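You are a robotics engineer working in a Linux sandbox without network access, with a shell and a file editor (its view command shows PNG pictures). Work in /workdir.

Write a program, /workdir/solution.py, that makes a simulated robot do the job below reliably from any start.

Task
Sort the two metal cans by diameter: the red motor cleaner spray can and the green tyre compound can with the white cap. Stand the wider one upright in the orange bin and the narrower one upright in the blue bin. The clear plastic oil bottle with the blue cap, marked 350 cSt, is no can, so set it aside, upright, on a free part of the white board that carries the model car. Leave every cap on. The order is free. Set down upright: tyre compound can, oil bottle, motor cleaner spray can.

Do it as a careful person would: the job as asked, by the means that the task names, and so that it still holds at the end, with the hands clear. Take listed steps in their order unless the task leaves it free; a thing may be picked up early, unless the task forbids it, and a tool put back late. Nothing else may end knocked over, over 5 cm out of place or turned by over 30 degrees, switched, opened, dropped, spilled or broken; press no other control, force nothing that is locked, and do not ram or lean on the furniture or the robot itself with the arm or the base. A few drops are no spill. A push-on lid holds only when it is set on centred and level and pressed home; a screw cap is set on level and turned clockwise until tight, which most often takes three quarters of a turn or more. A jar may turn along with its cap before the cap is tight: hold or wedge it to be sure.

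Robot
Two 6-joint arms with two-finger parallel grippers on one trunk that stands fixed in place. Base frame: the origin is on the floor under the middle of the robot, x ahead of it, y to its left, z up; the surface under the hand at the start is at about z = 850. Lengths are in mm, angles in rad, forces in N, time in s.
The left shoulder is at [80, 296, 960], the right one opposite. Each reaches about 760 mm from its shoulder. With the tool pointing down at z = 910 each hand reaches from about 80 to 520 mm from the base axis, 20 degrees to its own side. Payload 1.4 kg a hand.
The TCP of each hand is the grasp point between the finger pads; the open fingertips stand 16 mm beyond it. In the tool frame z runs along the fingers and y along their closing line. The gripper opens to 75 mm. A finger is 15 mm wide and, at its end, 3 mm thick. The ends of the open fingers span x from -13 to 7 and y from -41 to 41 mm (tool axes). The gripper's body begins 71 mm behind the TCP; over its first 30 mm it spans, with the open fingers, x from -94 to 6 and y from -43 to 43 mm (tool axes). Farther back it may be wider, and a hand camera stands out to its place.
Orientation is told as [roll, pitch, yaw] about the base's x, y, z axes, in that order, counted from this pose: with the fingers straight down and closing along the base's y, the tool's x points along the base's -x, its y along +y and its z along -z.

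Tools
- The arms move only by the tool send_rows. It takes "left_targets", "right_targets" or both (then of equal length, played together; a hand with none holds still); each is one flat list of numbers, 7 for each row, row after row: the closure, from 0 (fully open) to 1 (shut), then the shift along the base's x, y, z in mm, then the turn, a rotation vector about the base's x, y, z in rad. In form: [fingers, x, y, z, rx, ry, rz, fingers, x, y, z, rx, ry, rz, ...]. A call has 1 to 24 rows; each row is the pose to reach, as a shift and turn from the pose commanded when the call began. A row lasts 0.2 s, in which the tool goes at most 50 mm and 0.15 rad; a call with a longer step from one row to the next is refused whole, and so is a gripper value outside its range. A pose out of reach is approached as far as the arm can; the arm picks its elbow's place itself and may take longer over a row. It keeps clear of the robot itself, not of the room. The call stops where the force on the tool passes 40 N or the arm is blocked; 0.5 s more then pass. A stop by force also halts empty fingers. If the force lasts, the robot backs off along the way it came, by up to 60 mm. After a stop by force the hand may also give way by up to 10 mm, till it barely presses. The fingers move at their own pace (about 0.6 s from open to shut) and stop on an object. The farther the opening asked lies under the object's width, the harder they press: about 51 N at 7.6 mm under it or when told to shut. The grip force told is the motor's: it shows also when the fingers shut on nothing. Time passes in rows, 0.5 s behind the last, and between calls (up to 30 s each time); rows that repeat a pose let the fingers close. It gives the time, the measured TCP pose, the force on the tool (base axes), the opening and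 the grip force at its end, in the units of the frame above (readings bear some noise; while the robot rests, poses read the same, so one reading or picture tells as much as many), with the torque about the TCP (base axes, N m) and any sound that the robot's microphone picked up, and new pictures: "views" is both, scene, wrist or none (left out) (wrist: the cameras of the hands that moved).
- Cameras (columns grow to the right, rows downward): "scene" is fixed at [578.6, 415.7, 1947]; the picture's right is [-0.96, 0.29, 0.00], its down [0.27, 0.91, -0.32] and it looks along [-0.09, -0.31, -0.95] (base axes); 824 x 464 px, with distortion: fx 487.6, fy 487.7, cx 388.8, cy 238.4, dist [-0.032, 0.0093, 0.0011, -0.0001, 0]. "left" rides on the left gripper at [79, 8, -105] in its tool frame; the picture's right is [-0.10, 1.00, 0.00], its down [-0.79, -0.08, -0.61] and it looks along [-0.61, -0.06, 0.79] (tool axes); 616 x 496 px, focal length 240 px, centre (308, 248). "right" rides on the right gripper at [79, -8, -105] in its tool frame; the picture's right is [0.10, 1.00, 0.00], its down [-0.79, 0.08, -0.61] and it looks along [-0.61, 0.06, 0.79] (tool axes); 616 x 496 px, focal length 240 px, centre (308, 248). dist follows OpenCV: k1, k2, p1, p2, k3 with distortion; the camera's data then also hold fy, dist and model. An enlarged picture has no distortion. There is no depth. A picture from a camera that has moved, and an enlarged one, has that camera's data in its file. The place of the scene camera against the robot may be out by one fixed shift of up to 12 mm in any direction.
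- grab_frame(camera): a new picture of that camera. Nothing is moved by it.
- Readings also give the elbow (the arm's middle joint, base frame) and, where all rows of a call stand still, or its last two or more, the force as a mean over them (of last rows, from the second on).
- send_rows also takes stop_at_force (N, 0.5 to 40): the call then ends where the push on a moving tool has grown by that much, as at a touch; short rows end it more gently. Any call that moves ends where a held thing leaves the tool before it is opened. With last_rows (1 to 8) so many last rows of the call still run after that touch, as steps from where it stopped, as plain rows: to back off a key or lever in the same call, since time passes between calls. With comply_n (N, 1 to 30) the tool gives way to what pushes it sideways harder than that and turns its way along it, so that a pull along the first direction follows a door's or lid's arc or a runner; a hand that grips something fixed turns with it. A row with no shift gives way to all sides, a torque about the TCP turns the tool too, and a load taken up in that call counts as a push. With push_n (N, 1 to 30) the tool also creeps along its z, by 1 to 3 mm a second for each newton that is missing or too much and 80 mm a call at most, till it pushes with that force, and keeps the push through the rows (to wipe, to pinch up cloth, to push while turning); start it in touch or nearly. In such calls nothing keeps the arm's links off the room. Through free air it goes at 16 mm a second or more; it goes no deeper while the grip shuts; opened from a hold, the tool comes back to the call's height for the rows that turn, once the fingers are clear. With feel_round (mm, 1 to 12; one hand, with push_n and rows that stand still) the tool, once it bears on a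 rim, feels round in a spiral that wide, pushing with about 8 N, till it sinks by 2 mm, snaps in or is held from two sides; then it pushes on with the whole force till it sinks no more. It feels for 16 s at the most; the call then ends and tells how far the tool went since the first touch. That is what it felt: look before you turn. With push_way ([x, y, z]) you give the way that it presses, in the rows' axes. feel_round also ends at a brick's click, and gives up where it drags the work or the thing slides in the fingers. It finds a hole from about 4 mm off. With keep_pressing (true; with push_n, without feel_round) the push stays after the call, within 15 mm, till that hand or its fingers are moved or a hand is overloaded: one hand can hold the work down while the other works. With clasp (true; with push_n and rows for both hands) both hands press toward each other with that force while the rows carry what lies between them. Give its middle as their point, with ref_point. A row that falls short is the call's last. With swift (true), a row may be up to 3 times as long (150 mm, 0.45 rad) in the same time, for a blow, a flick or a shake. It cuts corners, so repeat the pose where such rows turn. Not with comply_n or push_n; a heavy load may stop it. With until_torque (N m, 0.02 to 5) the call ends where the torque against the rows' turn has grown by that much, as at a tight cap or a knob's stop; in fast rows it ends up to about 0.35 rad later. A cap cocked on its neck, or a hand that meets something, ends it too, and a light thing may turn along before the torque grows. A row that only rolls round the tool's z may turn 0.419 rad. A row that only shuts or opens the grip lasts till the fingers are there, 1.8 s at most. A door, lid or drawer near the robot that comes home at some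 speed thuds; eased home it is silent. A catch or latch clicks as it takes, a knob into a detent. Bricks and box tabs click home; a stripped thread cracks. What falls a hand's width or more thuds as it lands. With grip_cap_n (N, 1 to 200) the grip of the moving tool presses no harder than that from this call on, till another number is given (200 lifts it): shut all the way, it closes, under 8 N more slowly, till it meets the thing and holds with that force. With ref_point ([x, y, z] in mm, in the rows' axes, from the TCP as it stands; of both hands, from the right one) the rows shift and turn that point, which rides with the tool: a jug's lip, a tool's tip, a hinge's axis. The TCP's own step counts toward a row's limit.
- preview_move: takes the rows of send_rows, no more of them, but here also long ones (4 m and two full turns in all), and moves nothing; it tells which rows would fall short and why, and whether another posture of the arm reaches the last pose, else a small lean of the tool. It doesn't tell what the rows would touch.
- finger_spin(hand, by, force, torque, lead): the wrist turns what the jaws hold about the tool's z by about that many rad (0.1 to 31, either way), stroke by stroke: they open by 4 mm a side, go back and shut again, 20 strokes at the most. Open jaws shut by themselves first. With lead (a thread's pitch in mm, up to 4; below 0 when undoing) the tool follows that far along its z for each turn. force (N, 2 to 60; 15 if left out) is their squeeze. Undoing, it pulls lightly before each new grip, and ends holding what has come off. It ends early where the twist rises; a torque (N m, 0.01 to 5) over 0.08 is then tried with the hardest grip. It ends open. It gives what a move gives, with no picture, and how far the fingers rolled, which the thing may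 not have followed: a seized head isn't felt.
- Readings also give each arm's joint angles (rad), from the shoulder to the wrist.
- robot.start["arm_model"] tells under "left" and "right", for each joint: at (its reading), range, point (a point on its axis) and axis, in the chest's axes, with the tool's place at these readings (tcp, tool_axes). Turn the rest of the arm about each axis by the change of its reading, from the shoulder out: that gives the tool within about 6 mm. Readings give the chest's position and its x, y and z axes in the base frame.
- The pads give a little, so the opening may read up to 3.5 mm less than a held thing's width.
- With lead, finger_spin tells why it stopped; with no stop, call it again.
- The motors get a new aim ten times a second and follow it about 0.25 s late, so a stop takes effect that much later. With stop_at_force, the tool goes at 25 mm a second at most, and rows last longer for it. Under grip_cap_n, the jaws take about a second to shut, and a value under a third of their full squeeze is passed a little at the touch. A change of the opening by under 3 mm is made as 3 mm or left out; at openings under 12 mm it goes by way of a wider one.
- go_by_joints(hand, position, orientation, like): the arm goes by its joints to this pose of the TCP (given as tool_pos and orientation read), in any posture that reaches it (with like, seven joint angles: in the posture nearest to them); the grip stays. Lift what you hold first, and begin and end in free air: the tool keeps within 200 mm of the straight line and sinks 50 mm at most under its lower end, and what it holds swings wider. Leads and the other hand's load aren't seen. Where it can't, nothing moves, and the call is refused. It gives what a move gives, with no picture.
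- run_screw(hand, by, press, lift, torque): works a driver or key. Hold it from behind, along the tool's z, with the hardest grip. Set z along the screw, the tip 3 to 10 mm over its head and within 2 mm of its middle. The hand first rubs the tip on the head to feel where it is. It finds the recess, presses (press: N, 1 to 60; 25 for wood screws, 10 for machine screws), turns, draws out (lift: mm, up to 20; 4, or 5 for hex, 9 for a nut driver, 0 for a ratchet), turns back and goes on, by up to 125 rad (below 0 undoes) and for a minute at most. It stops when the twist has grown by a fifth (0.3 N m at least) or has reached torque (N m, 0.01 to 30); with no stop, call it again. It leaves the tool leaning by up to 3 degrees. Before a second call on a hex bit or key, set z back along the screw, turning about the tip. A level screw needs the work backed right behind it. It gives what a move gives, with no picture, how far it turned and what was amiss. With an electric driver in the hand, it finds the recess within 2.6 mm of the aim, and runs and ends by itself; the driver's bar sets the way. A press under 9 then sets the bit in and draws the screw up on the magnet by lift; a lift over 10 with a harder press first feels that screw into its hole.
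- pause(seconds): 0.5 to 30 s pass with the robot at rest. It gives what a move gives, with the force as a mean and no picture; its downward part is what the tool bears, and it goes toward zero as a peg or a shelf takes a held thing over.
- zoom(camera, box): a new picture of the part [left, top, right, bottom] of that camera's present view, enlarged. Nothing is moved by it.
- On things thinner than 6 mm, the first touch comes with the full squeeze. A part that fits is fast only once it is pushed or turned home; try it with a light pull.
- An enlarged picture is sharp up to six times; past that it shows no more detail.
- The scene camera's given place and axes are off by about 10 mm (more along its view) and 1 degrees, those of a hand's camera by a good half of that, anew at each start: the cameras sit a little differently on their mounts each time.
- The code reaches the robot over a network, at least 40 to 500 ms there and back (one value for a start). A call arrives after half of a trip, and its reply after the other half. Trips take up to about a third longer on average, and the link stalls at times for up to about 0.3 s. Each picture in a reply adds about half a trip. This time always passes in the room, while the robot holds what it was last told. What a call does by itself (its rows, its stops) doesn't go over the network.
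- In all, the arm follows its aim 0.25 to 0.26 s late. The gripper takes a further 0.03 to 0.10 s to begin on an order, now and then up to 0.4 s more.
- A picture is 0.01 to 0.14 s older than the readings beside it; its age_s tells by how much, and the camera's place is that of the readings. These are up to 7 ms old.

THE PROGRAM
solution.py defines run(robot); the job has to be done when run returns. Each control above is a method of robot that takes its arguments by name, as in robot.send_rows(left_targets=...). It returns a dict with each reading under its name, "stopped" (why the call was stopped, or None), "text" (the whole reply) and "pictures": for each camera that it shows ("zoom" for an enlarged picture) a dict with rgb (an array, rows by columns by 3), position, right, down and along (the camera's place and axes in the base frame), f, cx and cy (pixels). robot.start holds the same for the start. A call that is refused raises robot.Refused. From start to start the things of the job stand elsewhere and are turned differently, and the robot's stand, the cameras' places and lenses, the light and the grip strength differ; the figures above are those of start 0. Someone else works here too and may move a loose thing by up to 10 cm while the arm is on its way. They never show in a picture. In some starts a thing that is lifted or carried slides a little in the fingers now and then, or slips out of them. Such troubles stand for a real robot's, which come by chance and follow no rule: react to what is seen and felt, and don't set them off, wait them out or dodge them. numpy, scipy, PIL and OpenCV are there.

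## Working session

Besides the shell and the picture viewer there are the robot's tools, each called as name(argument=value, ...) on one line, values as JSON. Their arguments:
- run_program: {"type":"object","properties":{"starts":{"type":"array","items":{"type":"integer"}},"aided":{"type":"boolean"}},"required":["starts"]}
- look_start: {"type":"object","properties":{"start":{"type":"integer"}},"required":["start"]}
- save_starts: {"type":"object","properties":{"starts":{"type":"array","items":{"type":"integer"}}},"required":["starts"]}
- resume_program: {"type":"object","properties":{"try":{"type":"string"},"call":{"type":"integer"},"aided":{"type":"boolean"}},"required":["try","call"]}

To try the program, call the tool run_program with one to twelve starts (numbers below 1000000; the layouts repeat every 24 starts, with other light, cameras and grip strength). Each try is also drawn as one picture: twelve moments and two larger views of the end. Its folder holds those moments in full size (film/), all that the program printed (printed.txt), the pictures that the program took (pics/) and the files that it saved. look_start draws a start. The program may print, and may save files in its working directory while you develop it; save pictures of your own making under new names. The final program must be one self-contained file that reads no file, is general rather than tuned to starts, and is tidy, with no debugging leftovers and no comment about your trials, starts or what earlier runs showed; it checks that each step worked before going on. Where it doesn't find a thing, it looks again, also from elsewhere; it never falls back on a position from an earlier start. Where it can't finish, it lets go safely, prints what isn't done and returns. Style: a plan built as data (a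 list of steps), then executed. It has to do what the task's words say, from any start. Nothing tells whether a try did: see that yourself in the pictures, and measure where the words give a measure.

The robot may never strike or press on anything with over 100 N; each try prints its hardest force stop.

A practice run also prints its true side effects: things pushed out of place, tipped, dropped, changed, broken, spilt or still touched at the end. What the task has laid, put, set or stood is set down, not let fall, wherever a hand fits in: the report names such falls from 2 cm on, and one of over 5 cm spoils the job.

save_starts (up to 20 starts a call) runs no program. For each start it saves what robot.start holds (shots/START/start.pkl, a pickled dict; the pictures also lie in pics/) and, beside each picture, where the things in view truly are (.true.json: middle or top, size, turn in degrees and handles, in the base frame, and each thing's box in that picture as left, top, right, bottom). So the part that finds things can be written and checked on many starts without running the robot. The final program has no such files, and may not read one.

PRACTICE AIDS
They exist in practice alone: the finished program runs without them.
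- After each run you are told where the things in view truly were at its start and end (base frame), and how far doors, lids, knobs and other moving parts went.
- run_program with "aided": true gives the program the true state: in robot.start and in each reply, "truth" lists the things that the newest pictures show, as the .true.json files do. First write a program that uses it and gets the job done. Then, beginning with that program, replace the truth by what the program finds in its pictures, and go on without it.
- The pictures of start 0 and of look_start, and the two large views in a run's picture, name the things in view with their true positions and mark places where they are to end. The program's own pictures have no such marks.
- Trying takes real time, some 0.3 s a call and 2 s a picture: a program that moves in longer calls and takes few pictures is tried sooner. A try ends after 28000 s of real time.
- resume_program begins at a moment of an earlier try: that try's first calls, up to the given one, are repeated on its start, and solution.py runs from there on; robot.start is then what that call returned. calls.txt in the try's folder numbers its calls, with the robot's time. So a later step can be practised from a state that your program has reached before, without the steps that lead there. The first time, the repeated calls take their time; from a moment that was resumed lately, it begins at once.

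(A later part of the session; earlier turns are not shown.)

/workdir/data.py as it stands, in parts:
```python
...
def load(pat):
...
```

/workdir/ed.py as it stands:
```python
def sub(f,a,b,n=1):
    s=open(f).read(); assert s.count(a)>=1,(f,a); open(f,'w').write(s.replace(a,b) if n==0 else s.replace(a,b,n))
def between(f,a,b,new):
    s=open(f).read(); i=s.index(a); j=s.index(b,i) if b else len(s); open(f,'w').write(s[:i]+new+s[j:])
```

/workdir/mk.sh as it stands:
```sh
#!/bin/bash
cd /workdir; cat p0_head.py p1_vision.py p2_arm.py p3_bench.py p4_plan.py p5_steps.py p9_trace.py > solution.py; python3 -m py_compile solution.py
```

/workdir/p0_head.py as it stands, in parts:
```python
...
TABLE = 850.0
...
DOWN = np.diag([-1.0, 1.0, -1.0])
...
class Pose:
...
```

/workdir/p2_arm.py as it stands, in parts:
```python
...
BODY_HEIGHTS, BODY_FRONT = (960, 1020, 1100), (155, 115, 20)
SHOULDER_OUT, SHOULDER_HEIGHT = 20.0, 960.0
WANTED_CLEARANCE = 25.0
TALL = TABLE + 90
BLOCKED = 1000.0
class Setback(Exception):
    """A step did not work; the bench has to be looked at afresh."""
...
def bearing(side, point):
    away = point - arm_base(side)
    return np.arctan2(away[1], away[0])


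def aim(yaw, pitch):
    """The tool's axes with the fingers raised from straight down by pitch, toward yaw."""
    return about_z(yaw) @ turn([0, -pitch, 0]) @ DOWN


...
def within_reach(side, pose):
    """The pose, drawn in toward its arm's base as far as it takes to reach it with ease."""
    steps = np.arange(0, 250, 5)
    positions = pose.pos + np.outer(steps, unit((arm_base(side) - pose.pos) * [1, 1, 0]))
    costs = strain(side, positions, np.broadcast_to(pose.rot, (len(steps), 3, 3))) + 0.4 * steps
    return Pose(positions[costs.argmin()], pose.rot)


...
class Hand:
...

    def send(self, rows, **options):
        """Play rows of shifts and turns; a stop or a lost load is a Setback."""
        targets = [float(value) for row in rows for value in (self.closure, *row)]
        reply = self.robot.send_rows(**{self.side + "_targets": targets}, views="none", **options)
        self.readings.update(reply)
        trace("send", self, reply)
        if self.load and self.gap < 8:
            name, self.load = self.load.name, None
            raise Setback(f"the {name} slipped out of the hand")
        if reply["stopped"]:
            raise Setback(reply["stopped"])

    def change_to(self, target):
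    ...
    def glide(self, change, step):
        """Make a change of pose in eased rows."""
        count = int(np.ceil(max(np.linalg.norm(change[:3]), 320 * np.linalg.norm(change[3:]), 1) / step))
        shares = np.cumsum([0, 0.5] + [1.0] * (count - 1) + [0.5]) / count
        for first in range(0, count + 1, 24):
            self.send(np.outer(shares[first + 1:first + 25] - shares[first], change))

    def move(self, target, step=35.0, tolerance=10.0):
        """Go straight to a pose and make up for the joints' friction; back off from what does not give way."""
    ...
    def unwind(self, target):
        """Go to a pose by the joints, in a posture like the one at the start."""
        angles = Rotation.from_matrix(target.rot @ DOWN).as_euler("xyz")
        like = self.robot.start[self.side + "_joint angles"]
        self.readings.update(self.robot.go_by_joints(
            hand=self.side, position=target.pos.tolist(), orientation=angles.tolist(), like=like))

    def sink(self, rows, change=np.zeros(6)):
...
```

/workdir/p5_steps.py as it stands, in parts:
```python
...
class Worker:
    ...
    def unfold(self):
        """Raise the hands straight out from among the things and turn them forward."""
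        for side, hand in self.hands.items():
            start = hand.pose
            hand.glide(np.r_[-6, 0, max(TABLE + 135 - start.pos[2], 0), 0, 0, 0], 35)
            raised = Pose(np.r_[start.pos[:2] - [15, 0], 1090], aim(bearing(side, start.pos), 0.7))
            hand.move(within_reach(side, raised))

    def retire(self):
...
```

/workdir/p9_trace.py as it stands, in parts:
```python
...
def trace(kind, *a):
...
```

```bash
cd /workdir && python3 - <<'EOF'
import pickle,os,numpy as np
np.set_printoptions(precision=2,suppress=True,linewidth=200)
for s in sorted(int(x) for x in os.listdir('shots')):
    if 24<=s<200: continue
    st=pickle.load(open(f'shots/{s}/start.pkl','rb'))
    print(s,*[ (np.round(st[h+'_tool_pos']).astype(int).tolist(),np.round(st[h+'_orientation'],1).tolist()) for h in ('left','right')], np.array(st['left_joint angles']))
st=pickle.load(open('shots/274/start.pkl','rb')); print(st['text'][:1500]); print(st['arm_model']['left'])
EOF
```

```text
0 ([300, 245, 885], [0.0, -0.0, -0.0]) ([398, -298, 884], [0.0, -0.0, 0.0]) [0.2  0.13 0.   2.07 0.94 1.58 0.19]
1 ([309, 300, 892], [-0.0, -0.0, 0.0]) ([400, -298, 889], [0.0, -0.0, 0.0]) [-0.01  0.13  0.    2.04  0.96  1.56 -0.01]
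2 ([497, 303, 885], [0.0, 0.0, -0.0]) ([398, -297, 885], [0.0, -0.0, 0.0]) [-0.    0.92  0.    0.88  1.35  1.58 -0.01]
3 ([398, 301, 887], [-0.0, -0.0, -0.0]) ([211, -619, 886], [-0.0, 0.0, 0.0]) [-0.    0.46  0.    1.62  1.05  1.56 -0.01]
4 ([306, 302, 885], [0.0, -0.0, 0.0]) ([397, -300, 884], [0.0, -0.0, 0.0]) [-0.    0.14  0.    2.06  0.94  1.57 -0.  ]
5 ([378, 411, 887], [0.0, -0.0, -0.0]) ([398, -301, 884], [-0.0, -0.0, 0.0]) [-0.29  0.45  0.    1.64  1.04  1.58 -0.3 ]
6 ([399, 300, 885], [0.0, -0.0, -0.0]) ([306, -299, 885], [0.0, -0.0, 0.0]) [ 0.01  0.47  0.    1.62  1.04  1.58 -0.  ]
7 ([304, 300, 885], [-0.0, 0.0, -0.0]) ([398, -301, 884], [0.0, -0.0, 0.0]) [-0.    0.14  0.    2.06  0.94  1.57 -0.01]
8 ([394, 303, 891], [0.0, 0.0, 0.0]) ([284, -570, 886], [-0.0, 0.0, -0.0]) [-0.01  0.46  0.    1.61  1.08  1.58 -0.01]
9 ([398, 298, 886], [0.0, -0.0, -0.0]) ([263, -586, 890], [-0.0, -0.0, -0.0]) [ 0.01  0.46  0.    1.62  1.04  1.57 -0.01]
12 ([306, 300, 885], [-0.0, -0.0, 0.0]) ([398, -298, 885], [0.0, -0.0, 0.0]) [-0.01  0.14  0.    2.06  0.94  1.56 -0.01]
13 ([307, 301, 884], [0.0, -0.0, -0.0]) ([305, -298, 884], [0.0, 0.0, 0.0]) [ 0.    0.14  0.    2.07  0.93  1.58 -0.01]
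14 ([306, 300, 885], [-0.0, -0.0, -0.0]) ([397, -298, 885], [0.0, -0.0, 0.0]) [-0.    0.14  0.    2.06  0.94  1.56 -0.01]
15 ([398, 303, 885], [0.0, -0.0, 0.0]) ([378, -410, 885], [-0.0, 0.0, 0.0]) [-0.01  0.47  0.    1.63  1.04  1.58 -0.01]
16 ([398, 301, 885], [-0.0, -0.0, 0.0]) ([274, -576, 885], [-0.0, -0.0, -0.0]) [-0.01  0.47  0.    1.63  1.04  1.56 -0.01]
17 ([378, 408, 886], [0.0, -0.0, -0.0]) ([399, -298, 884], [0.0, -0.0, 0.0]) [-0.29  0.45  0.    1.64  1.04  1.57 -0.3 ]
18 ([397, 301, 888], [-0.0, 0.0, 0.0]) ([379, -412, 886], [-0.0, -0.0, -0.0]) [-0.01  0.46  0.    1.62  1.06  1.56 -0.01]
19 ([308, 300, 885], [0.0, -0.0, -0.0]) ([397, -303, 884], [-0.0, 0.0, 0.0]) [ 0.01  0.14  0.    2.06  0.93  1.58 -0.01]
20 ([385, 221, 892], [-0.0, 0.0, -0.0]) ([306, -300, 885], [0.0, -0.0, -0.0]) [0.21 0.45 0.   1.62 1.07 1.56 0.2 ]
21 ([398, 298, 886], [-0.0, -0.0, -0.0]) ([290, -575, 890], [-0.0, -0.0, -0.0]) [ 0.01  0.46  0.    1.62  1.05  1.57 -0.01]
22 ([379, 408, 886], [-0.0, -0.0, 0.0]) ([397, -303, 884], [-0.0, -0.0, -0.0]) [-0.29  0.45  0.    1.65  1.04  1.56 -0.29]
23 ([306, 300, 885], [-0.0, -0.0, 0.0]) ([398, -301, 885], [0.0, -0.0, 0.0]) [-0.    0.14  0.    2.06  0.94  1.56 -0.01]
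267 ([398, 300, 887], [0.0, -0.0, -0.0]) ([210, -616, 883], [0.0, 0.0, 0.0]) [ 0.    0.47  0.    1.62  1.05  1.58 -0.01]
274 ([240, 312, 873], [0.2, -0.7, -0.3]) ([305, -312, 914], [-0.1, -0.0, 0.0]) [-0.01 -0.9   0.    2.86  0.5   1.57 -0.27]
time: 0.0
left_tool_pos: [240.3, 312.2, 873.0]
left_orientation: [0.21, -0.653, -0.337]
left_force: [0.1, 1.3, 0.1]
left_wrist_torque: [-0.04, -0.02, -0.01]
left_finger_gap: 74.9
left_gripper_force: 0.1
left_joint angles: [-0.005, -0.904, 0.0, 2.862, 0.503, 1.567, -0.271]
left_elbow: [-127.0, 298.9, 1123.0]
right_tool_pos: [304.9, -312.4, 914.1]
right_orientation: [-0.073, -0.017, 0.014]
right_force: [-0.1, 0.4, 1.8]
right_wrist_torque: [-0.06, 0.05, 0.02]
right_finger_gap: 74.9
right_gripper_force: 0.1
right_joint angles: [0.0, 0.082, 0.0, 2.004, 1.037, 1.644, -0.014]
right_elbow: [102.1, -300.1, 1222.9]
chest position: [-0.1, 0.1, 960.0]
chest axes: [[1.0, 0.0, 0.0], [0.0, 1.0, 0.0], [0.0, 0.0, 1.0]]
{'at': [-0.00576, -0.90426, 0.0, 2.86182, 0.50248, 1.56748, -0.26983], 'range': [[-2.58309, 3.01942], [-1.53589, 2.05949], [0.0, 0.0], [0.03491, 3.05433], [-1.53589, 1.53589], [0.03491, 3.10669], [-2.05949, 2.05949]], 'point': [[60.0, 300.0, -40.9], [80.0, 300.1, 0.0], [80.0, 300.1, 0.0], [-127.5, 298.9, 163.2], [122.0, 300.3, 126.4], [199.3, 300.8, 93.8], [190.9, 300.6, 41.5]], 'axis': [[0.0, 0.0, -1.0], [-0.0058, 1.0, 0.0], [0.0, 0.0, 0.0], [-0.0058, 1.0, 0.0], [-0.0058, 1.0, 0.0], [0.7765, 0.0045, 0.6301], [-0.6301, -0.0003, 0.7765]], 'slides': [False, False, False, False, False, False, False], 'tcp': [240.5, 312.2, -87.0], 'tool_axes': [[-0.7494, 0.2622, -0.608], [0.2034, 0.965, 0.1654], [0.6301, 0.0003, -0.7765]]}
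```

View /workdir/runs/039_start274/pics/000_left.png

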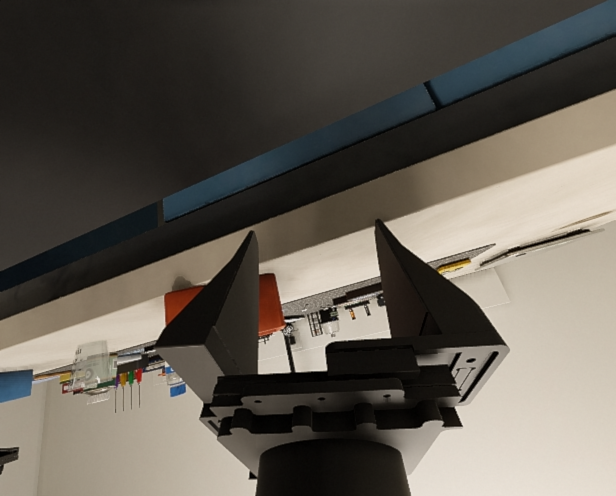

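```bash
cd /workdir && cat > solution.py <<'EOF'
import numpy as np
def run(robot):
    def short(r): 
        return " | ".join(l for l in r["text"].split("\n") if not l.startswith(("right_","chest","left_wrist","left_grip","left_finger")))[:700]
    for name,row in (("up",[0,0,0,30,0,0,0]),("upback",[0,-2,0,30,0,0,0]),("up5",[0,0,0,5,0,0,0]),("fwd",[0,30,0,0,0,0,0]),("fwdup",[0,20,0,20,0,0,0]),("out",[0,0,30,0,0,0,0]),("pitchup",[0,0,0,0,0,-0.1,0]),("pitchdown",[0,0,0,0,0,0.1,0]),("big",[0,10,0,210,0,0,0]),("bigfwd",[0,100,0,210,0,0,0])):
        try: print(name, short(robot.preview_move(left_targets=row)))
        except robot.Refused as e: print(name,"refused",e)
    r=robot.send_rows(left_targets=[0,-1,0,14,0,0,0, 0,-3,0,42,0,0,0],views="none"); print(short(r))
    r=robot.send_rows(left_targets=[0,10,0,10,0,0,0, 0,20,0,20,0,0,0],views="none"); print(short(r))
    r=robot.send_rows(left_targets=[0,0,0,14,0,0,0, 0,0,0,42,0,0,0],views="none"); print(short(r))
    try:
        r=robot.go_by_joints(hand="left",position=[260,310,1090],orientation=[0,-0.7,0]); print(short(r))
    except robot.Refused as e: print("refused",e)
EOF
```

```text
(no output)
```

run_program(starts=[274], aided=true)

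```text
start 274: the program ran to its end; ended at 5 s after 14 calls; force stops 0; side effects: none; picture: runs/041_start274/film.png
truly, at the start (base frame, mm): tyre compound can middle [527.0, -280.0, 897.0], turned -90.0 degrees; parts bin middle [374.0, -362.0, 875.0], turned 52.0 degrees; damper oil bottle middle [516.0, -65.0, 905.0], turned -161.0 degrees; set-up board middle [808.0, -100.0, 860.0], turned -90.0 degrees; motor cleaner can middle [513.0, 63.0, 939.0], turned -112.0 degrees; parts bin middle [355.0, 181.0, 875.0], turned 63.0 degrees; dauber cap middle [526.0, -280.0, 907.0], turned -90.0 degrees; measuring cup middle [380.0, -80.0, 879.0], turned -90.0 degrees; oil bottle cap middle [516.0, -65.0, 955.0], turned -161.0 degrees; spur gear middle [660.0, -404.0, 859.0], turned -90.0 degrees; parts tray middle [660.0, -430.0, 863.0], turned -90.0 degrees; wheel hub middle [649.0, -146.0, 904.0], turned to 0.0 degrees (shut 0.0, open 360.0); spur gear middle [660.0, -454.0, 859.0], turned -90.0 degrees; rear axle middle [649.0, -108.0, 904.0], turned to 0.0 degrees (shut 0.0, open 360.0); pinion gear middle [671.0, -133.0, 907.0], turned to -0.0 degrees (shut 0.0, open 360.0); spray button middle [513.0, 63.0, 1037.0], slid to -0.0 (shut 0.0, open 3.0)
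truly, at the end (base frame, mm): tyre compound can middle [527.0, -280.0, 897.0], turned -90.0 degrees; parts bin middle [374.0, -362.0, 875.0], turned 52.0 degrees; damper oil bottle middle [516.0, -65.0, 905.0], turned -161.0 degrees; set-up board middle [808.0, -100.0, 860.0], turned -90.0 degrees; motor cleaner can middle [513.0, 63.0, 939.0], turned -112.0 degrees; parts bin middle [355.0, 181.0, 875.0], turned 63.0 degrees; dauber cap middle [526.0, -280.0, 907.0], turned -90.0 degrees; measuring cup middle [380.0, -80.0, 879.0], turned -90.0 degrees; oil bottle cap middle [516.0, -65.0, 955.0], turned -161.0 degrees; spray button middle [513.0, 63.0, 1037.0], slid to -0.0 (shut 0.0, open 3.0); spur gear middle [660.0, -404.0, 859.0], turned -90.0 degrees; parts tray middle [660.0, -430.0, 863.0], turned -90.0 degrees; wheel hub middle [649.0, -146.0, 904.0], turned to 0.0 degrees (shut 0.0, open 360.0); spur gear middle [660.0, -454.0, 859.0], turned -90.0 degrees; rear axle middle [649.0, -108.0, 904.0], turned to 0.0 degrees (shut 0.0, open 360.0); pinion gear middle [671.0, -133.0, 907.0], turned to -0.0 degrees (shut 0.0, open 360.0)
truly, parts that move: wheel hub turns from 0 (shut) to 360 (open) degrees: 0 at the start, 0 to 0 on the way, 0 at the end; rear axle turns from 0 (shut) to 360 (open) degrees: 0 at the start, 0 to 0 on the way, 0 at the end; pinion gear turns from 0 (shut) to 360 (open) degrees: -0 at the start, -0 to -0 on the way, -0 at the end; spray button slides from 0 (shut) to 3 (open) mm: -0 at the start, -0 to -0 on the way, -0 at the end
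st pose from here; it does with the tool turned by [-0.192, 0.07, -0.157] rad about the base axes)
out every row is in reach
pitchup left hand would fall short: row 1 (row 1: the arm would meet the robot's body; short by 0.0 mm and 0.105 rad; no clear posture reaches the last pose from here; it does with the tool turned by [-0.175, 0.07, -0.175] rad about the base axes)
pitchdown left hand would fall short: row 1 (row 1: the arm would meet the robot's body; short by 0.0 mm and 0.087 rad; no clear posture reaches the last pose from here; it does with the tool turned by [-0.209, 0.07, -0.14] rad about the base axes)
big left hand would fall short: row 1 (row 1: the arm would meet the robot's body; short by 209.0 mm and 0.0 rad; another posture of the arm reaches the last pose)
bigfwd left hand would fall short: row 1 (row 1: the arm would meet the robot's body; short by 232.0 mm and 0.0 rad; another posture of the arm reaches the last pose)
time: 1.8 | left_tool_pos: [239.7, 312.5, 872.8] | left_orientation: [0.208, -0.649, -0.335] | left_force: [0.6, -0.3, -1.8] | left_joint angles: [-0.007, -0.904, 0.0, 2.861, 0.506, 1.567, -0.271] | left_elbow: [-127.0, 298.9, 1123.0] | left hand out of reach, approached as far as the arm can: row 1 (row 1: the arm would meet the robot's body; short by 12.0 mm and 0.0 rad) | left joints allow a turn about the tool's z of: [1.222, 0.0]
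time: 2.6 | left_tool_pos: [239.8, 312.5, 872.8] | left_orientation: [0.208, -0.649, -0.335] | left_force: [0.7, 0.5, -1.1] | left_joint angles: [-0.007, -0.904, 0.0, 2.861, 0.506, 1.567, -0.271] | left_elbow: [-127.0, 298.9, 1123.0] | left hand out of reach, approached as far as the arm can: row 1 (row 1: the arm would meet the robot's body; short by 14.0 mm and 0.0 rad) | left joints allow a turn about the tool's z of: [1.222, 0.0]
time: 3.5 | left_tool_pos: [239.8, 312.5, 872.8] | left_orientation: [0.208, -0.649, -0.335] | left_force: [0.3, 0.0, -1.2] | left_joint angles: [-0.007, -0.904, 0.0, 2.861, 0.506, 1.567, -0.271] | left_elbow: [-127.0, 298.9, 1123.0] | left hand out of reach, approached as far as the arm can: row 1 (row 1: the arm would meet the robot's body; short by 14.0 mm and 0.0 rad) | left joints allow a turn about the tool's z of: [1.222, 0.0]
time: 5.0 | left_tool_pos: [259.9, 310.0, 1087.4] | left_orientation: [0.007, -0.7, -0.011] | left_force: [-1.4, 1.3, -3.1] | left_joint angles: [-0.075, -0.642, 0.0, 1.92, 1.166, 1.524, -0.065] | left_elbow: [-77.9, 290.0, 1172.2]
```

save_starts(starts=[322,346,370,394,418,442,466,490,514,538,562,586,610,634,658,682,706,730,754,778])

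```text
start 322: the simulator could not run this start; take another
start 346: the simulator could not run this start; take another
shots/370: start.pkl, pics/000_scene.true.json, pics/000_right.true.json, pics/000_left.true.json
start 394: the simulator could not run this start; take another
start 418: the simulator could not run this start; take another
shots/442: start.pkl, pics/000_scene.true.json, pics/000_right.true.json, pics/000_left.true.json
start 466: the simulator could not run this start; take another
start 490: the simulator could not run this start; take another
start 514: the simulator could not run this start; take another
start 538: the simulator could not run this start; take another
start 562: the simulator could not run this start; take another
start 586: the simulator could not run this start; take another
start 610: the simulator could not run this start; take another
start 634: the simulator could not run this start; take another
start 658: the simulator could not run this start; take another
start 682: the simulator could not run this start; take another
start 706: the simulator could not run this start; take another
start 730: the simulator could not run this start; take another
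start 754: the simulator could not run this start; take another
shots/778: start.pkl, pics/000_scene.true.json, pics/000_right.true.json, pics/000_left.true.json
```

save_starts(starts=[315,339,363,387,411,435,459,483,507,531,555,579])

```text
start 315: the simulator could not run this start; take another
shots/339: start.pkl, pics/000_scene.true.json, pics/000_right.true.json, pics/000_left.true.json
shots/363: start.pkl, pics/000_scene.true.json, pics/000_right.true.json, pics/000_left.true.json
shots/387: start.pkl, pics/000_scene.true.json, pics/000_right.true.json, pics/000_left.true.json
shots/411: start.pkl, pics/000_scene.true.json, pics/000_right.true.json, pics/000_left.true.json
shots/435: start.pkl, pics/000_scene.true.json, pics/000_right.true.json, pics/000_left.true.json
shots/459: start.pkl, pics/000_scene.true.json, pics/000_right.true.json, pics/000_left.true.json
shots/483: start.pkl, pics/000_scene.true.json, pics/000_right.true.json, pics/000_left.true.json
shots/507: start.pkl, pics/000_scene.true.json, pics/000_right.true.json, pics/000_left.true.json
start 531: the simulator could not run this start; take another
shots/555: start.pkl, pics/000_scene.true.json, pics/000_right.true.json, pics/000_left.true.json
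start 579: the simulator could not run this start; take another
```

```bash
cd /workdir && head -5 runs/041_start274/printed.txt | cut -c1-330; cp final_v2.py solution.py
```

```text
up left hand would fall short: row 1 (row 1: the arm would meet the robot's body; short by 29.0 mm and 0.0 rad; no clear posture reaches the last pose from here; it does with the tool turned by [-0.192, 0.07, -0.157] rad about the base axes)
upback left hand would fall short: row 1 (row 1: the arm would meet the robot's body; short by 29.0 mm and 0.0 rad; no clear posture reaches the last pose from here; it does with the tool turned by [-0.192, 0.07, -0.157] rad about the base axes)
up5 left hand would fall short: row 1 (row 1: the arm would meet the robot's body; short by 3.0 mm and 0.0 rad; no clear posture reaches the last pose from here; it does with the tool turned by [-0.192, 0.07, -0.157] rad about the base axes)
fwd every row is in reach
fwdup left hand would fall short: row 1 (row 1: the arm would meet the robot's body; short by 25.0 mm and 0.0 rad; no clear posture reaches the last pose from here; it does with the tool turned by [-0.192, 0.07, -0.157] rad about the base axes)
```

```bash
cd /workdir && python3 - <<'EOF'
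import pickle,os,numpy as np
np.set_printoptions(precision=2,suppress=True,linewidth=200)
for s in (274,370,442,778,339,363,387,411,435,459,483,507,555):
    st=pickle.load(open(f'shots/{s}/start.pkl','rb'))
    print(s,*[ (np.round(st[h+'_tool_pos']).astype(int).tolist(),np.round(st[h+'_orientation'],2).tolist()) for h in ('left','right')], np.array(st['left_joint angles']),np.array(st['right_joint angles']), st['left_force'],st['right_force'])
import cv2
ims=[cv2.resize(cv2.imread(f'shots/{s}/pics/000_{c}.png'),(412,332) if c!='scene' else (590,332)) for s in (274,370,442,778) for c in ('scene','left','right')]
cv2.imwrite('/tmp/a.png',np.vstack([np.hstack(ims[i:i+3]) for i in range(0,12,3)]))
EOF
```

```text
274 ([240, 312, 873], [0.21, -0.65, -0.34]) ([305, -312, 914], [-0.07, -0.02, 0.01]) [-0.01 -0.9   0.    2.86  0.5   1.57 -0.27] [ 0.    0.08  0.    2.    1.04  1.64 -0.01] [0.1, 1.3, 0.1] [-0.1, 0.4, 1.8]
370 ([240, 312, 873], [0.21, -0.65, -0.34]) ([305, -313, 914], [-0.07, -0.02, 0.01]) [-0.01 -0.9   0.    2.86  0.5   1.57 -0.27] [ 0.    0.08  0.    2.    1.04  1.64 -0.01] [-1.8, 1.0, 0.1] [0.2, -0.5, 1.8]
442 ([240, 312, 873], [0.21, -0.65, -0.34]) ([305, -313, 914], [-0.07, -0.02, 0.01]) [-0.01 -0.9   0.    2.86  0.5   1.57 -0.27] [ 0.    0.08  0.    2.    1.04  1.64 -0.01] [-0.3, 0.3, 0.8] [-0.5, 0.0, 0.7]
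778 ([241, 312, 873], [0.21, -0.65, -0.34]) ([305, -313, 914], [-0.07, -0.02, 0.01]) [-0.01 -0.9   0.    2.86  0.5   1.57 -0.27] [ 0.    0.08  0.    2.    1.04  1.64 -0.01] [-1.0, 0.0, 0.4] [-0.5, -0.5, 1.0]
339 ([398, 302, 886], [0.0, -0.0, -0.0]) ([212, -617, 892], [-0.01, -0.01, 0.01]) [-0.    0.47  0.    1.62  1.05  1.58 -0.01] [-1.02  0.42  0.    1.67  1.04  1.57 -1.03] [0.2, 0.1, 0.1] [0.8, -0.3, 0.9]
363 ([398, 300, 887], [-0.01, -0.0, -0.0]) ([211, -618, 886], [-0.0, 0.0, 0.01]) [-0.    0.46  0.    1.62  1.05  1.56 -0.01] [-1.02  0.43  0.    1.67  1.03  1.58 -1.03] [-0.4, -0.4, 0.3] [0.9, 0.1, -0.4]
387 ([398, 302, 887], [0.0, -0.0, -0.0]) ([212, -617, 892], [-0.01, -0.01, -0.0]) [-0.    0.46  0.    1.62  1.05  1.57 -0.01] [-1.02  0.42  0.    1.67  1.04  1.57 -1.02] [0.3, -0.1, -0.7] [0.1, 0.3, 0.7]
411 ([398, 300, 887], [-0.01, -0.0, -0.0]) ([211, -618, 886], [-0.0, 0.0, 0.01]) [-0.    0.46  0.    1.62  1.05  1.56 -0.01] [-1.02  0.43  0.    1.67  1.03  1.58 -1.03] [-0.7, 0.3, 0.7] [0.1, 1.0, 0.2]
435 ([398, 300, 887], [-0.01, -0.0, -0.0]) ([211, -618, 886], [-0.0, 0.0, 0.01]) [-0.    0.46  0.    1.62  1.05  1.56 -0.01] [-1.02  0.43  0.    1.67  1.03  1.58 -1.03] [0.5, 0.1, -0.4] [-0.2, -0.5, 0.2]
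459 ([398, 302, 886], [0.0, -0.0, -0.0]) ([212, -617, 892], [-0.01, -0.01, 0.01]) [-0.    0.47  0.    1.62  1.05  1.58 -0.01] [-1.02  0.42  0.    1.67  1.04  1.57 -1.03] [0.0, -0.9, -0.1] [0.8, -0.5, -0.5]
483 ([398, 302, 887], [0.0, -0.0, -0.0]) ([212, -617, 892], [-0.01, -0.01, 0.01]) [-0.    0.47  0.    1.62  1.05  1.58 -0.01] [-1.02  0.42  0.    1.67  1.04  1.57 -1.03] [0.1, -0.4, -0.4] [0.7, 0.1, 0.6]
507 ([398, 300, 887], [-0.01, -0.0, -0.0]) ([211, -619, 886], [-0.0, 0.0, 0.01]) [-0.    0.46  0.    1.62  1.05  1.56 -0.01] [-1.02  0.43  0.    1.67  1.03  1.58 -1.03] [-0.6, 0.1, 0.4] [0.4, -0.2, -0.7]
555 ([398, 301, 887], [-0.01, -0.0, -0.0]) ([211, -618, 886], [-0.01, 0.0, 0.01]) [-0.    0.46  0.    1.62  1.05  1.56 -0.01] [-1.02  0.43  0.    1.67  1.03  1.58 -1.03] [-0.1, 0.1, -0.4] [-0.1, 0.1, 0.1]
```

View /tmp/a.png

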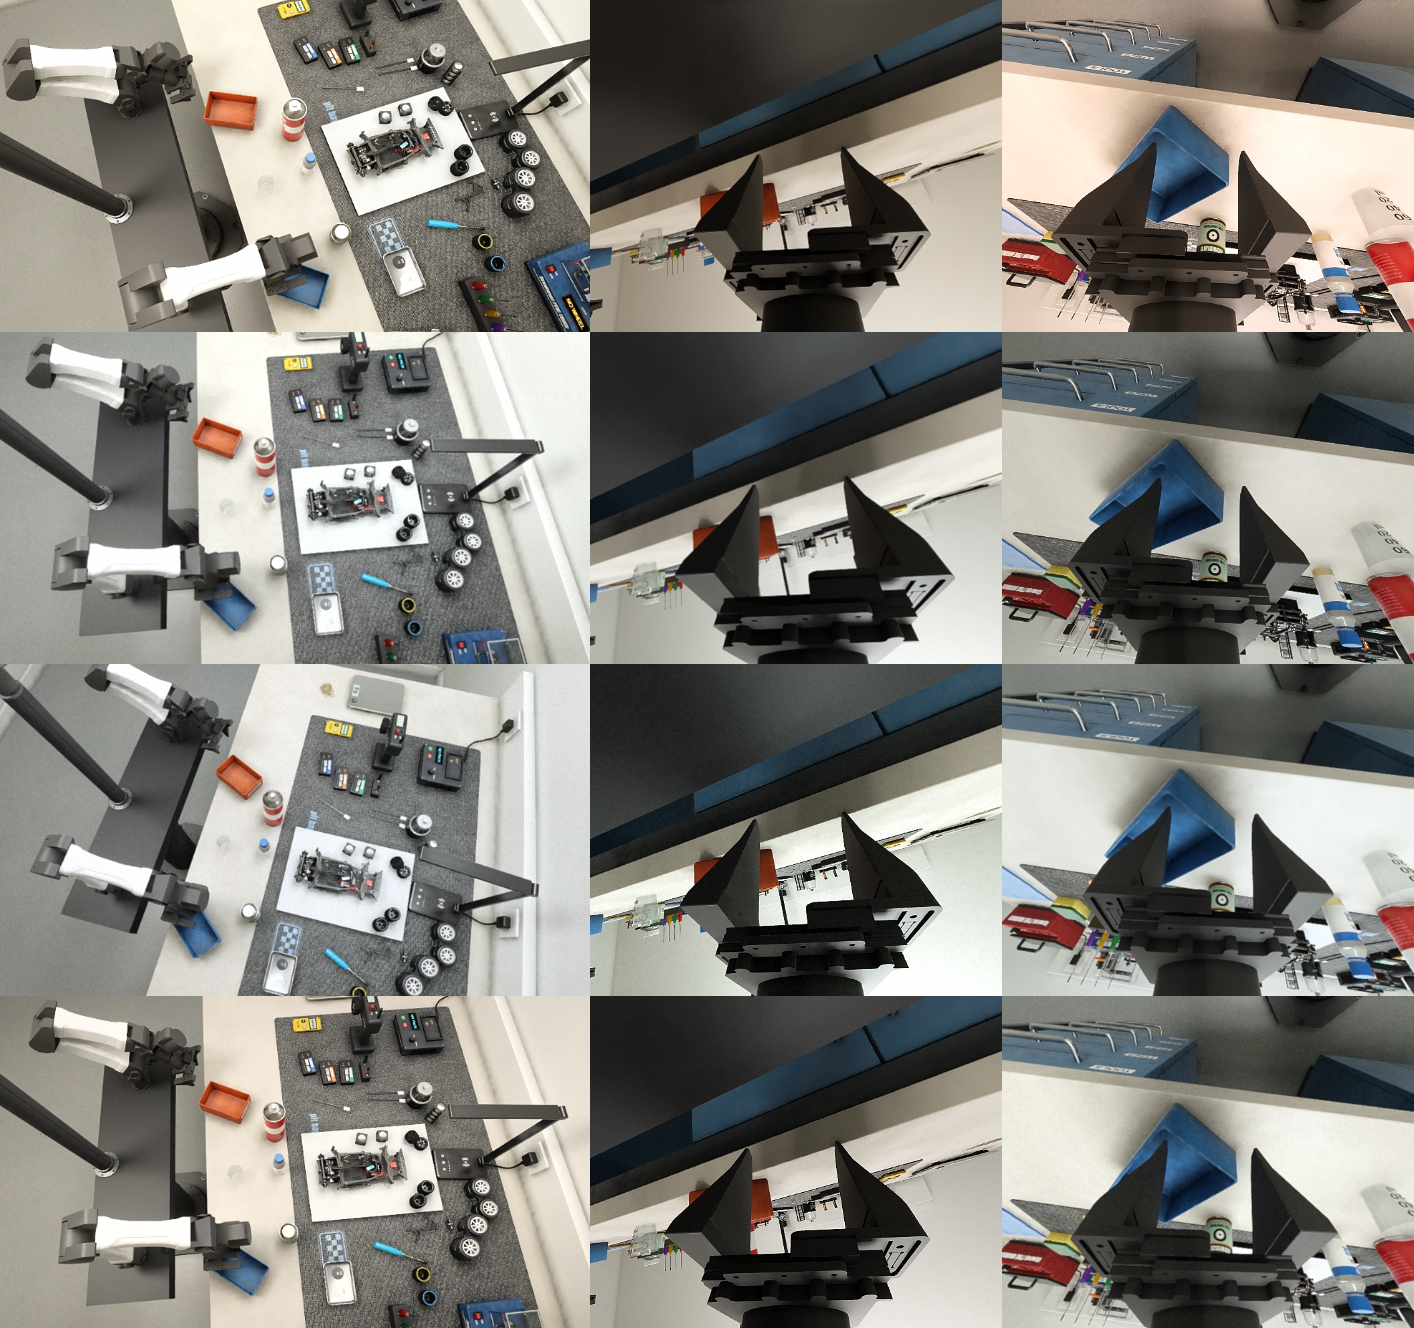

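```bash
cd /workdir && cat > /tmp/e1.py <<'EOF'
from ed import *
sub("p5_steps.py", '''            hand.glide(np.r_[-6, 0, max(TABLE + 135 - start.pos[2], 0), 0, 0, 0], 35)
            raised = Pose(np.r_[start.pos[:2] - [15, 0], 1090], aim(bearing(side, start.pos), 0.7))
            hand.move(within_reach(side, raised))
''', '''            raised = within_reach(side, Pose(np.r_[start.pos[:2] - [15, 0], 1090], aim(bearing(side, start.pos), 0.7)))
            try:
                hand.glide(np.r_[-6, 0, max(TABLE + 135 - start.pos[2], 0), 0, 0, 0], 35)
                hand.move(raised)
            except Stuck:
                trace("UNWIND", hand.side)
                hand.unwind(raised)
''')
sub("p2_arm.py", '''        """Go to a pose by the joints, in a posture like the one at the start."""
        angles = Rotation.from_matrix(target.rot @ DOWN).as_euler("xyz")
        like = self.robot.start[self.side + "_joint angles"]
        self.readings.update(self.robot.go_by_joints(
            hand=self.side, position=target.pos.tolist(), orientation=angles.tolist(), like=like))
''', '''        """Go to a pose by the joints, from a posture that rows cannot leave."""
        angles = Rotation.from_matrix(target.rot @ DOWN).as_euler("xyz")
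        self.note(self.robot.go_by_joints(
            hand=self.side, position=target.pos.tolist(), orientation=angles.tolist(), like=EASY_POSTURE))
''')
sub("p2_arm.py", '''    def send(self, rows, **options):
        """Play rows of shifts and turns; a stop or a lost load is a Setback."""
        targets = [float(value) for row in rows for value in (self.closure, *row)]
        reply = self.robot.send_rows(**{self.side + "_targets": targets}, views="none", **options)
        self.readings.update(reply)
        trace("send", self, reply)
        if self.load and self.gap < 8:
            name, self.load = self.load.name, None
            raise Setback(f"the {name} slipped out of the hand")
        if reply["stopped"]:
            raise Setback(reply["stopped"])
''', '''    def note(self, reply):
        """Take in the readings after a move; a stop or a lost load is a Setback."""
        self.readings.update(reply)
        trace("send", self, reply)
        if self.load and self.gap < 8:
            name, self.load = self.load.name, None
            raise Setback(f"the {name} slipped out of the hand")
        if reply["stopped"]:
            raise Setback(reply["stopped"])

    def send(self, rows, **options):
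        """Play rows of shifts and turns."""
        targets = [float(value) for row in rows for value in (self.closure, *row)]
        self.note(self.robot.send_rows(**{self.side + "_targets": targets}, views="none", **options))
''')
sub("p2_arm.py", '''SHOULDER_OUT, SHOULDER_HEIGHT = 20.0, 960.0
''', '''SHOULDER_OUT, SHOULDER_HEIGHT = 20.0, 960.0
EASY_POSTURE = [0.0, 0.0, 0.0, 1.8, 0.9, 1.57, 0.0]
''')
EOF
PYTHONPATH=. python3 /tmp/e1.py && ./mk.sh && awk 'length>120' p[0-5]*.py
```

```text
(no output)
```

run_program(starts=[274,370,267,339], aided=true)

```text
start 274: the program ran to its end; ended at 268 s after 180 calls; force stops 0; side effects: none; picture: runs/044_start274/film.png
truly, at the start (base frame, mm): tyre compound can middle [527.0, -280.0, 897.0], turned -90.0 degrees; parts bin middle [374.0, -362.0, 875.0], turned 52.0 degrees; damper oil bottle middle [516.0, -65.0, 905.0], turned -161.0 degrees; set-up board middle [808.0, -100.0, 860.0], turned -90.0 degrees; motor cleaner can middle [513.0, 63.0, 939.0], turned -112.0 degrees; parts bin middle [355.0, 181.0, 875.0], turned 63.0 degrees; dauber cap middle [526.0, -280.0, 907.0], turned -90.0 degrees; measuring cup middle [380.0, -80.0, 879.0], turned -90.0 degrees; oil bottle cap middle [516.0, -65.0, 955.0], turned -161.0 degrees; spur gear middle [660.0, -404.0, 859.0], turned -90.0 degrees; parts tray middle [660.0, -430.0, 863.0], turned -90.0 degrees; wheel hub middle [649.0, -146.0, 904.0], turned to 0.0 degrees (shut 0.0, open 360.0); spur gear middle [660.0, -454.0, 859.0], turned -90.0 degrees; rear axle middle [649.0, -108.0, 904.0], turned to 0.0 degrees (shut 0.0, open 360.0); pinion gear middle [671.0, -133.0, 907.0], turned to -0.0 degrees (shut 0.0, open 360.0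); spray button middle [513.0, 63.0, 1037.0], slid to -0.0 (shut 0.0, open 3.0)
truly, at the end (base frame, mm): tyre compound can middle [378.0, -359.0, 899.0], turned -45.0 degrees; parts bin middle [375.0, -362.0, 875.0], turned 52.0 degrees; damper oil bottle middle [650.0, -201.0, 922.0], turned 177.0 degrees; set-up board middle [808.0, -100.0, 860.0], turned -90.0 degrees; motor cleaner can middle [361.0, 181.0, 943.0], turned -110.0 degrees; parts bin middle [360.0, 179.0, 875.0], turned 63.0 degrees; dauber cap middle [378.0, -359.0, 909.0], turned -45.0 degrees; spray button middle [361.0, 181.0, 1041.0], slid to -0.0 (shut 0.0, open 3.0)
truly, parts that move: wheel hub turns from 0 (shut) to 360 (open) degrees: 0 at the start, 0 to 0 on the way, 0 at the end; rear axle turns from 0 (shut) to 360 (open) degrees: 0 at the start, 0 to 0 on the way, 0 at the end; pinion gear turns from 0 (shut) to 360 (open) degrees: -0 at the start, -0 to -0 on the way, -0 at the end; spray button slides from 0 (shut) to 3 (open) mm: -0 at the start, -0 to -0 on the way, -0 at the end; lap timer reset key slides from 0 (shut) to 1 (open) mm: -0 at the start, -0 to -0 on the way, -0 at the end
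Setback: stopped (left hand): the arm was blocked (arm near the robot's body); the commanded pose is now the measured one.
Done: the tyre compound can (54 mm across) stands in its place, the blue bin.
Done: the motor cleaner spray can (66 mm across) stands in its place, the orange bin.
Done: the oil bottle (37 mm across) stands in its place, the white board.

start 370: the program ran to its end; ended at 322 s after 183 calls; force stops 0; side effects: none; picture: runs/044_start370/film.png
truly, at the start (base frame, mm): tyre compound can middle [527.0, -280.0, 897.0], turned -90.0 degrees; parts bin middle [369.0, -373.0, 875.0], turned 44.0 degrees; damper oil bottle middle [516.0, -65.0, 905.0], turned -161.0 degrees; set-up board middle [808.0, -100.0, 860.0], turned -90.0 degrees; motor cleaner can middle [513.0, 63.0, 939.0], turned -112.0 degrees; parts bin middle [355.0, 181.0, 875.0], turned 63.0 degrees; dauber cap middle [526.0, -280.0, 907.0], turned -90.0 degrees; measuring cup middle [380.0, -80.0, 879.0], turned -90.0 degrees; oil bottle cap middle [516.0, -65.0, 955.0], turned -161.0 degrees; spur gear middle [660.0, -404.0, 859.0], turned -90.0 degrees; parts tray middle [660.0, -430.0, 863.0], turned -90.0 degrees; wheel hub middle [649.0, -146.0, 904.0], turned to 0.0 degrees (shut 0.0, open 360.0); spur gear middle [660.0, -454.0, 859.0], turned -90.0 degrees; rear axle middle [649.0, -108.0, 904.0], turned to 0.0 degrees (shut 0.0, open 360.0); spray button middle [513.0, 63.0, 1037.0], slid to -0.0 (shut 0.0, open 3.0); battery pack middle [650.0, 320.0, 862.0], turned -83.0 degrees
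truly, at the end (base frame, mm): tyre compound can middle [374.0, -372.0, 899.0], turned -55.0 degrees; parts bin middle [371.0, -374.0, 875.0], turned 43.0 degrees; damper oil bottle middle [643.0, -204.0, 922.0], turned 176.0 degrees; set-up board middle [808.0, -100.0, 860.0], turned -90.0 degrees; motor cleaner can middle [361.0, 180.0, 943.0], turned -111.0 degrees; parts bin middle [359.0, 180.0, 875.0], turned 63.0 degrees; dauber cap middle [374.0, -372.0, 909.0], turned -55.0 degrees; spray button middle [361.0, 180.0, 1041.0], slid to -0.0 (shut 0.0, open 3.0)
truly, parts that move: wheel hub turns from 0 (shut) to 360 (open) degrees: 0 at the start, 0 to 0 on the way, 0 at the end; rear axle turns from 0 (shut) to 360 (open) degrees: 0 at the start, 0 to 0 on the way, 0 at the end; spray button slides from 0 (shut) to 3 (open) mm: -0 at the start, -0 to -0 on the way, -0 at the end; pinion gear turns from 0 (shut) to 360 (open) degrees: -0 at the start, -0 to -0 on the way, -0 at the end; lap timer reset key slides from 0 (shut) to 1 (open) mm: -0 at the start, -0 to -0 on the way, -0 at the end
Setback: stopped (left hand): the arm was blocked (arm near the robot's body); the commanded pose is now the measured one.
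Setback: it found no way there; nothing moved.
Done: the tyre compound can (54 mm across) stands in its place, the blue bin.
Done: the motor cleaner spray can (66 mm across) stands in its place, the orange bin.
Done: the oil bottle (37 mm across) stands in its place, the white board.

start 267: the program ran to its end; ended at 329 s after 204 calls; force stops 0; side effects: none; picture: runs/044_start267/film.png
truly, at the start (base frame, mm): tyre compound can middle [527.0, -380.0, 897.0], turned -90.0 degrees; parts bin middle [344.0, -495.0, 875.0], turned 114.0 degrees; damper oil bottle middle [367.0, -255.0, 905.0], turned -167.0 degrees; set-up board middle [808.0, -200.0, 860.0], turned -90.0 degrees; motor cleaner can middle [486.0, -125.0, 939.0], turned 168.0 degrees; parts bin middle [416.0, 99.0, 875.0], turned -34.0 degrees; battery pack middle [650.0, 220.0, 862.0], turned -83.0 degrees; lap timer reset key middle [658.0, 377.0, 866.0], slid to -0.0 (shut 0.0, open 1.0); pocket lap timer middle [670.0, 390.0, 859.0], turned -90.0 degrees; battery pack middle [718.0, 175.0, 862.0], turned -86.0 degrees; dauber cap middle [526.0, -380.0, 907.0], turned -90.0 degrees; oil bottle cap middle [367.0, -255.0, 955.0], turned -167.0 degrees; kitchen scale tare button middle [704.0, 535.0, 869.0], slid to -0.0 (shut 0.0, open 2.0); tools drawer middle [481.0, -800.0, 652.0], slid to 0.0 (shut 0.0, open 380.0); battery pack middle [785.0, 170.0, 862.0], turned -93.0 degrees; cleaning swab middle [715.0, 52.0, 855.0], turned -22.0 degrees
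truly, at the end (base frame, mm): tyre compound can middle [350.0, -501.0, 899.0], turned -134.0 degrees; parts bin middle [348.0, -498.0, 875.0], turned 114.0 degrees; damper oil bottle middle [649.0, -307.0, 922.0], turned 113.0 degrees; set-up board middle [808.0, -200.0, 860.0], turned -90.0 degrees; motor cleaner can middle [419.0, 105.0, 943.0], turned -175.0 degrees; parts bin middle [419.0, 103.0, 875.0], turned -34.0 degrees; dauber cap middle [350.0, -501.0, 909.0], turned -134.0 degrees
truly, parts that move: lap timer reset key slides from 0 (shut) to 1 (open) mm: -0 at the start, -0 to -0 on the way, -0 at the end; kitchen scale tare button slides from 0 (shut) to 2 (open) mm: -0 at the start, -0 to -0 on the way, -0 at the end; tools drawer slides from 0 (shut) to 380 (open) mm: 0 at the start, 0 to 0 on the way, 0 at the end; spray button slides from 0 (shut) to 3 (open) mm: -0 at the start, -0 to -0 on the way, -0 at the end; wheel hub turns from 0 (shut) to 360 (open) degrees: 0 at the start, 0 to 0 on the way, 0 at the end; rear axle turns from 0 (shut) to 360 (open) degrees: 0 at the start, 0 to 0 on the way, 0 at the end; pinion gear turns from 0 (shut) to 360 (open) degrees: -0 at the start, -0 to -0 on the way, -0 at the end
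Setback: the oil bottle is not where it was.
Done: the tyre compound can (54 mm across) stands in its place, the blue bin.
Done: the motor cleaner spray can (66 mm across) stands in its place, the orange bin.
Done: the oil bottle (39 mm across) stands in its place, the white board.

start 339: the program ran to its end; ended at 287 s after 173 calls; force stops 0; side effects: none; picture: runs/044_start339/film.png
truly, at the start (base frame, mm): tyre compound can middle [527.0, -380.0, 897.0], turned -90.0 degrees; parts bin middle [348.0, -495.0, 875.0], turned 113.0 degrees; damper oil bottle middle [367.0, -255.0, 905.0], turned -167.0 degrees; set-up board middle [808.0, -200.0, 860.0], turned -90.0 degrees; motor cleaner can middle [486.0, -125.0, 939.0], turned 168.0 degrees; parts bin middle [416.0, 99.0, 875.0], turned -34.0 degrees; battery pack middle [650.0, 220.0, 862.0], turned -83.0 degrees; pocket lap timer middle [670.0, 390.0, 859.0], turned -90.0 degrees; battery pack middle [718.0, 175.0, 862.0], turned -86.0 degrees; dauber cap middle [526.0, -380.0, 907.0], turned -90.0 degrees; oil bottle cap middle [367.0, -255.0, 955.0], turned -167.0 degrees; kitchen scale tare button middle [704.0, 535.0, 869.0], slid to -0.0 (shut 0.0, open 2.0); tools drawer middle [481.0, -800.0, 652.0], slid to 0.0 (shut 0.0, open 380.0); battery pack middle [785.0, 170.0, 862.0], turned -93.0 degrees; cleaning swab middle [715.0, 52.0, 855.0], turned -22.0 degrees; dusting brush middle [638.0, -694.0, 858.0], turned -20.0 degrees
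truly, at the end (base frame, mm): tyre compound can middle [353.0, -500.0, 899.0], turned -133.0 degrees; parts bin middle [351.0, -497.0, 875.0], turned 113.0 degrees; damper oil bottle middle [656.0, -298.0, 922.0], turned -179.0 degrees; set-up board middle [808.0, -200.0, 860.0], turned -90.0 degrees; motor cleaner can middle [417.0, 106.0, 943.0], turned -179.0 degrees; parts bin middle [420.0, 103.0, 875.0], turned -34.0 degrees; dauber cap middle [353.0, -500.0, 909.0], turned -133.0 degrees
truly, parts that move: kitchen scale tare button slides from 0 (shut) to 2 (open) mm: -0 at the start, -0 to -0 on the way, -0 at the end; tools drawer slides from 0 (shut) to 380 (open) mm: 0 at the start, 0 to 0 on the way, 0 at the end; spray button slides from 0 (shut) to 3 (open) mm: -0 at the start, -0 to -0 on the way, -0 at the end; wheel hub turns from 0 (shut) to 360 (open) degrees: 0 at the start, 0 to 0 on the way, 0 at the end; rear axle turns from 0 (shut) to 360 (open) degrees: 0 at the start, 0 to 0 on the way, 0 at the end; pinion gear turns from 0 (shut) to 360 (open) degrees: -0 at the start, -0 to -0 on the way, -0 at the end
Done: the tyre compound can (54 mm across) stands in its place, the blue bin.
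Done: the motor cleaner spray can (67 mm across) stands in its place, the orange bin.
Done: the oil bottle (39 mm across) stands in its place, the white board.
```

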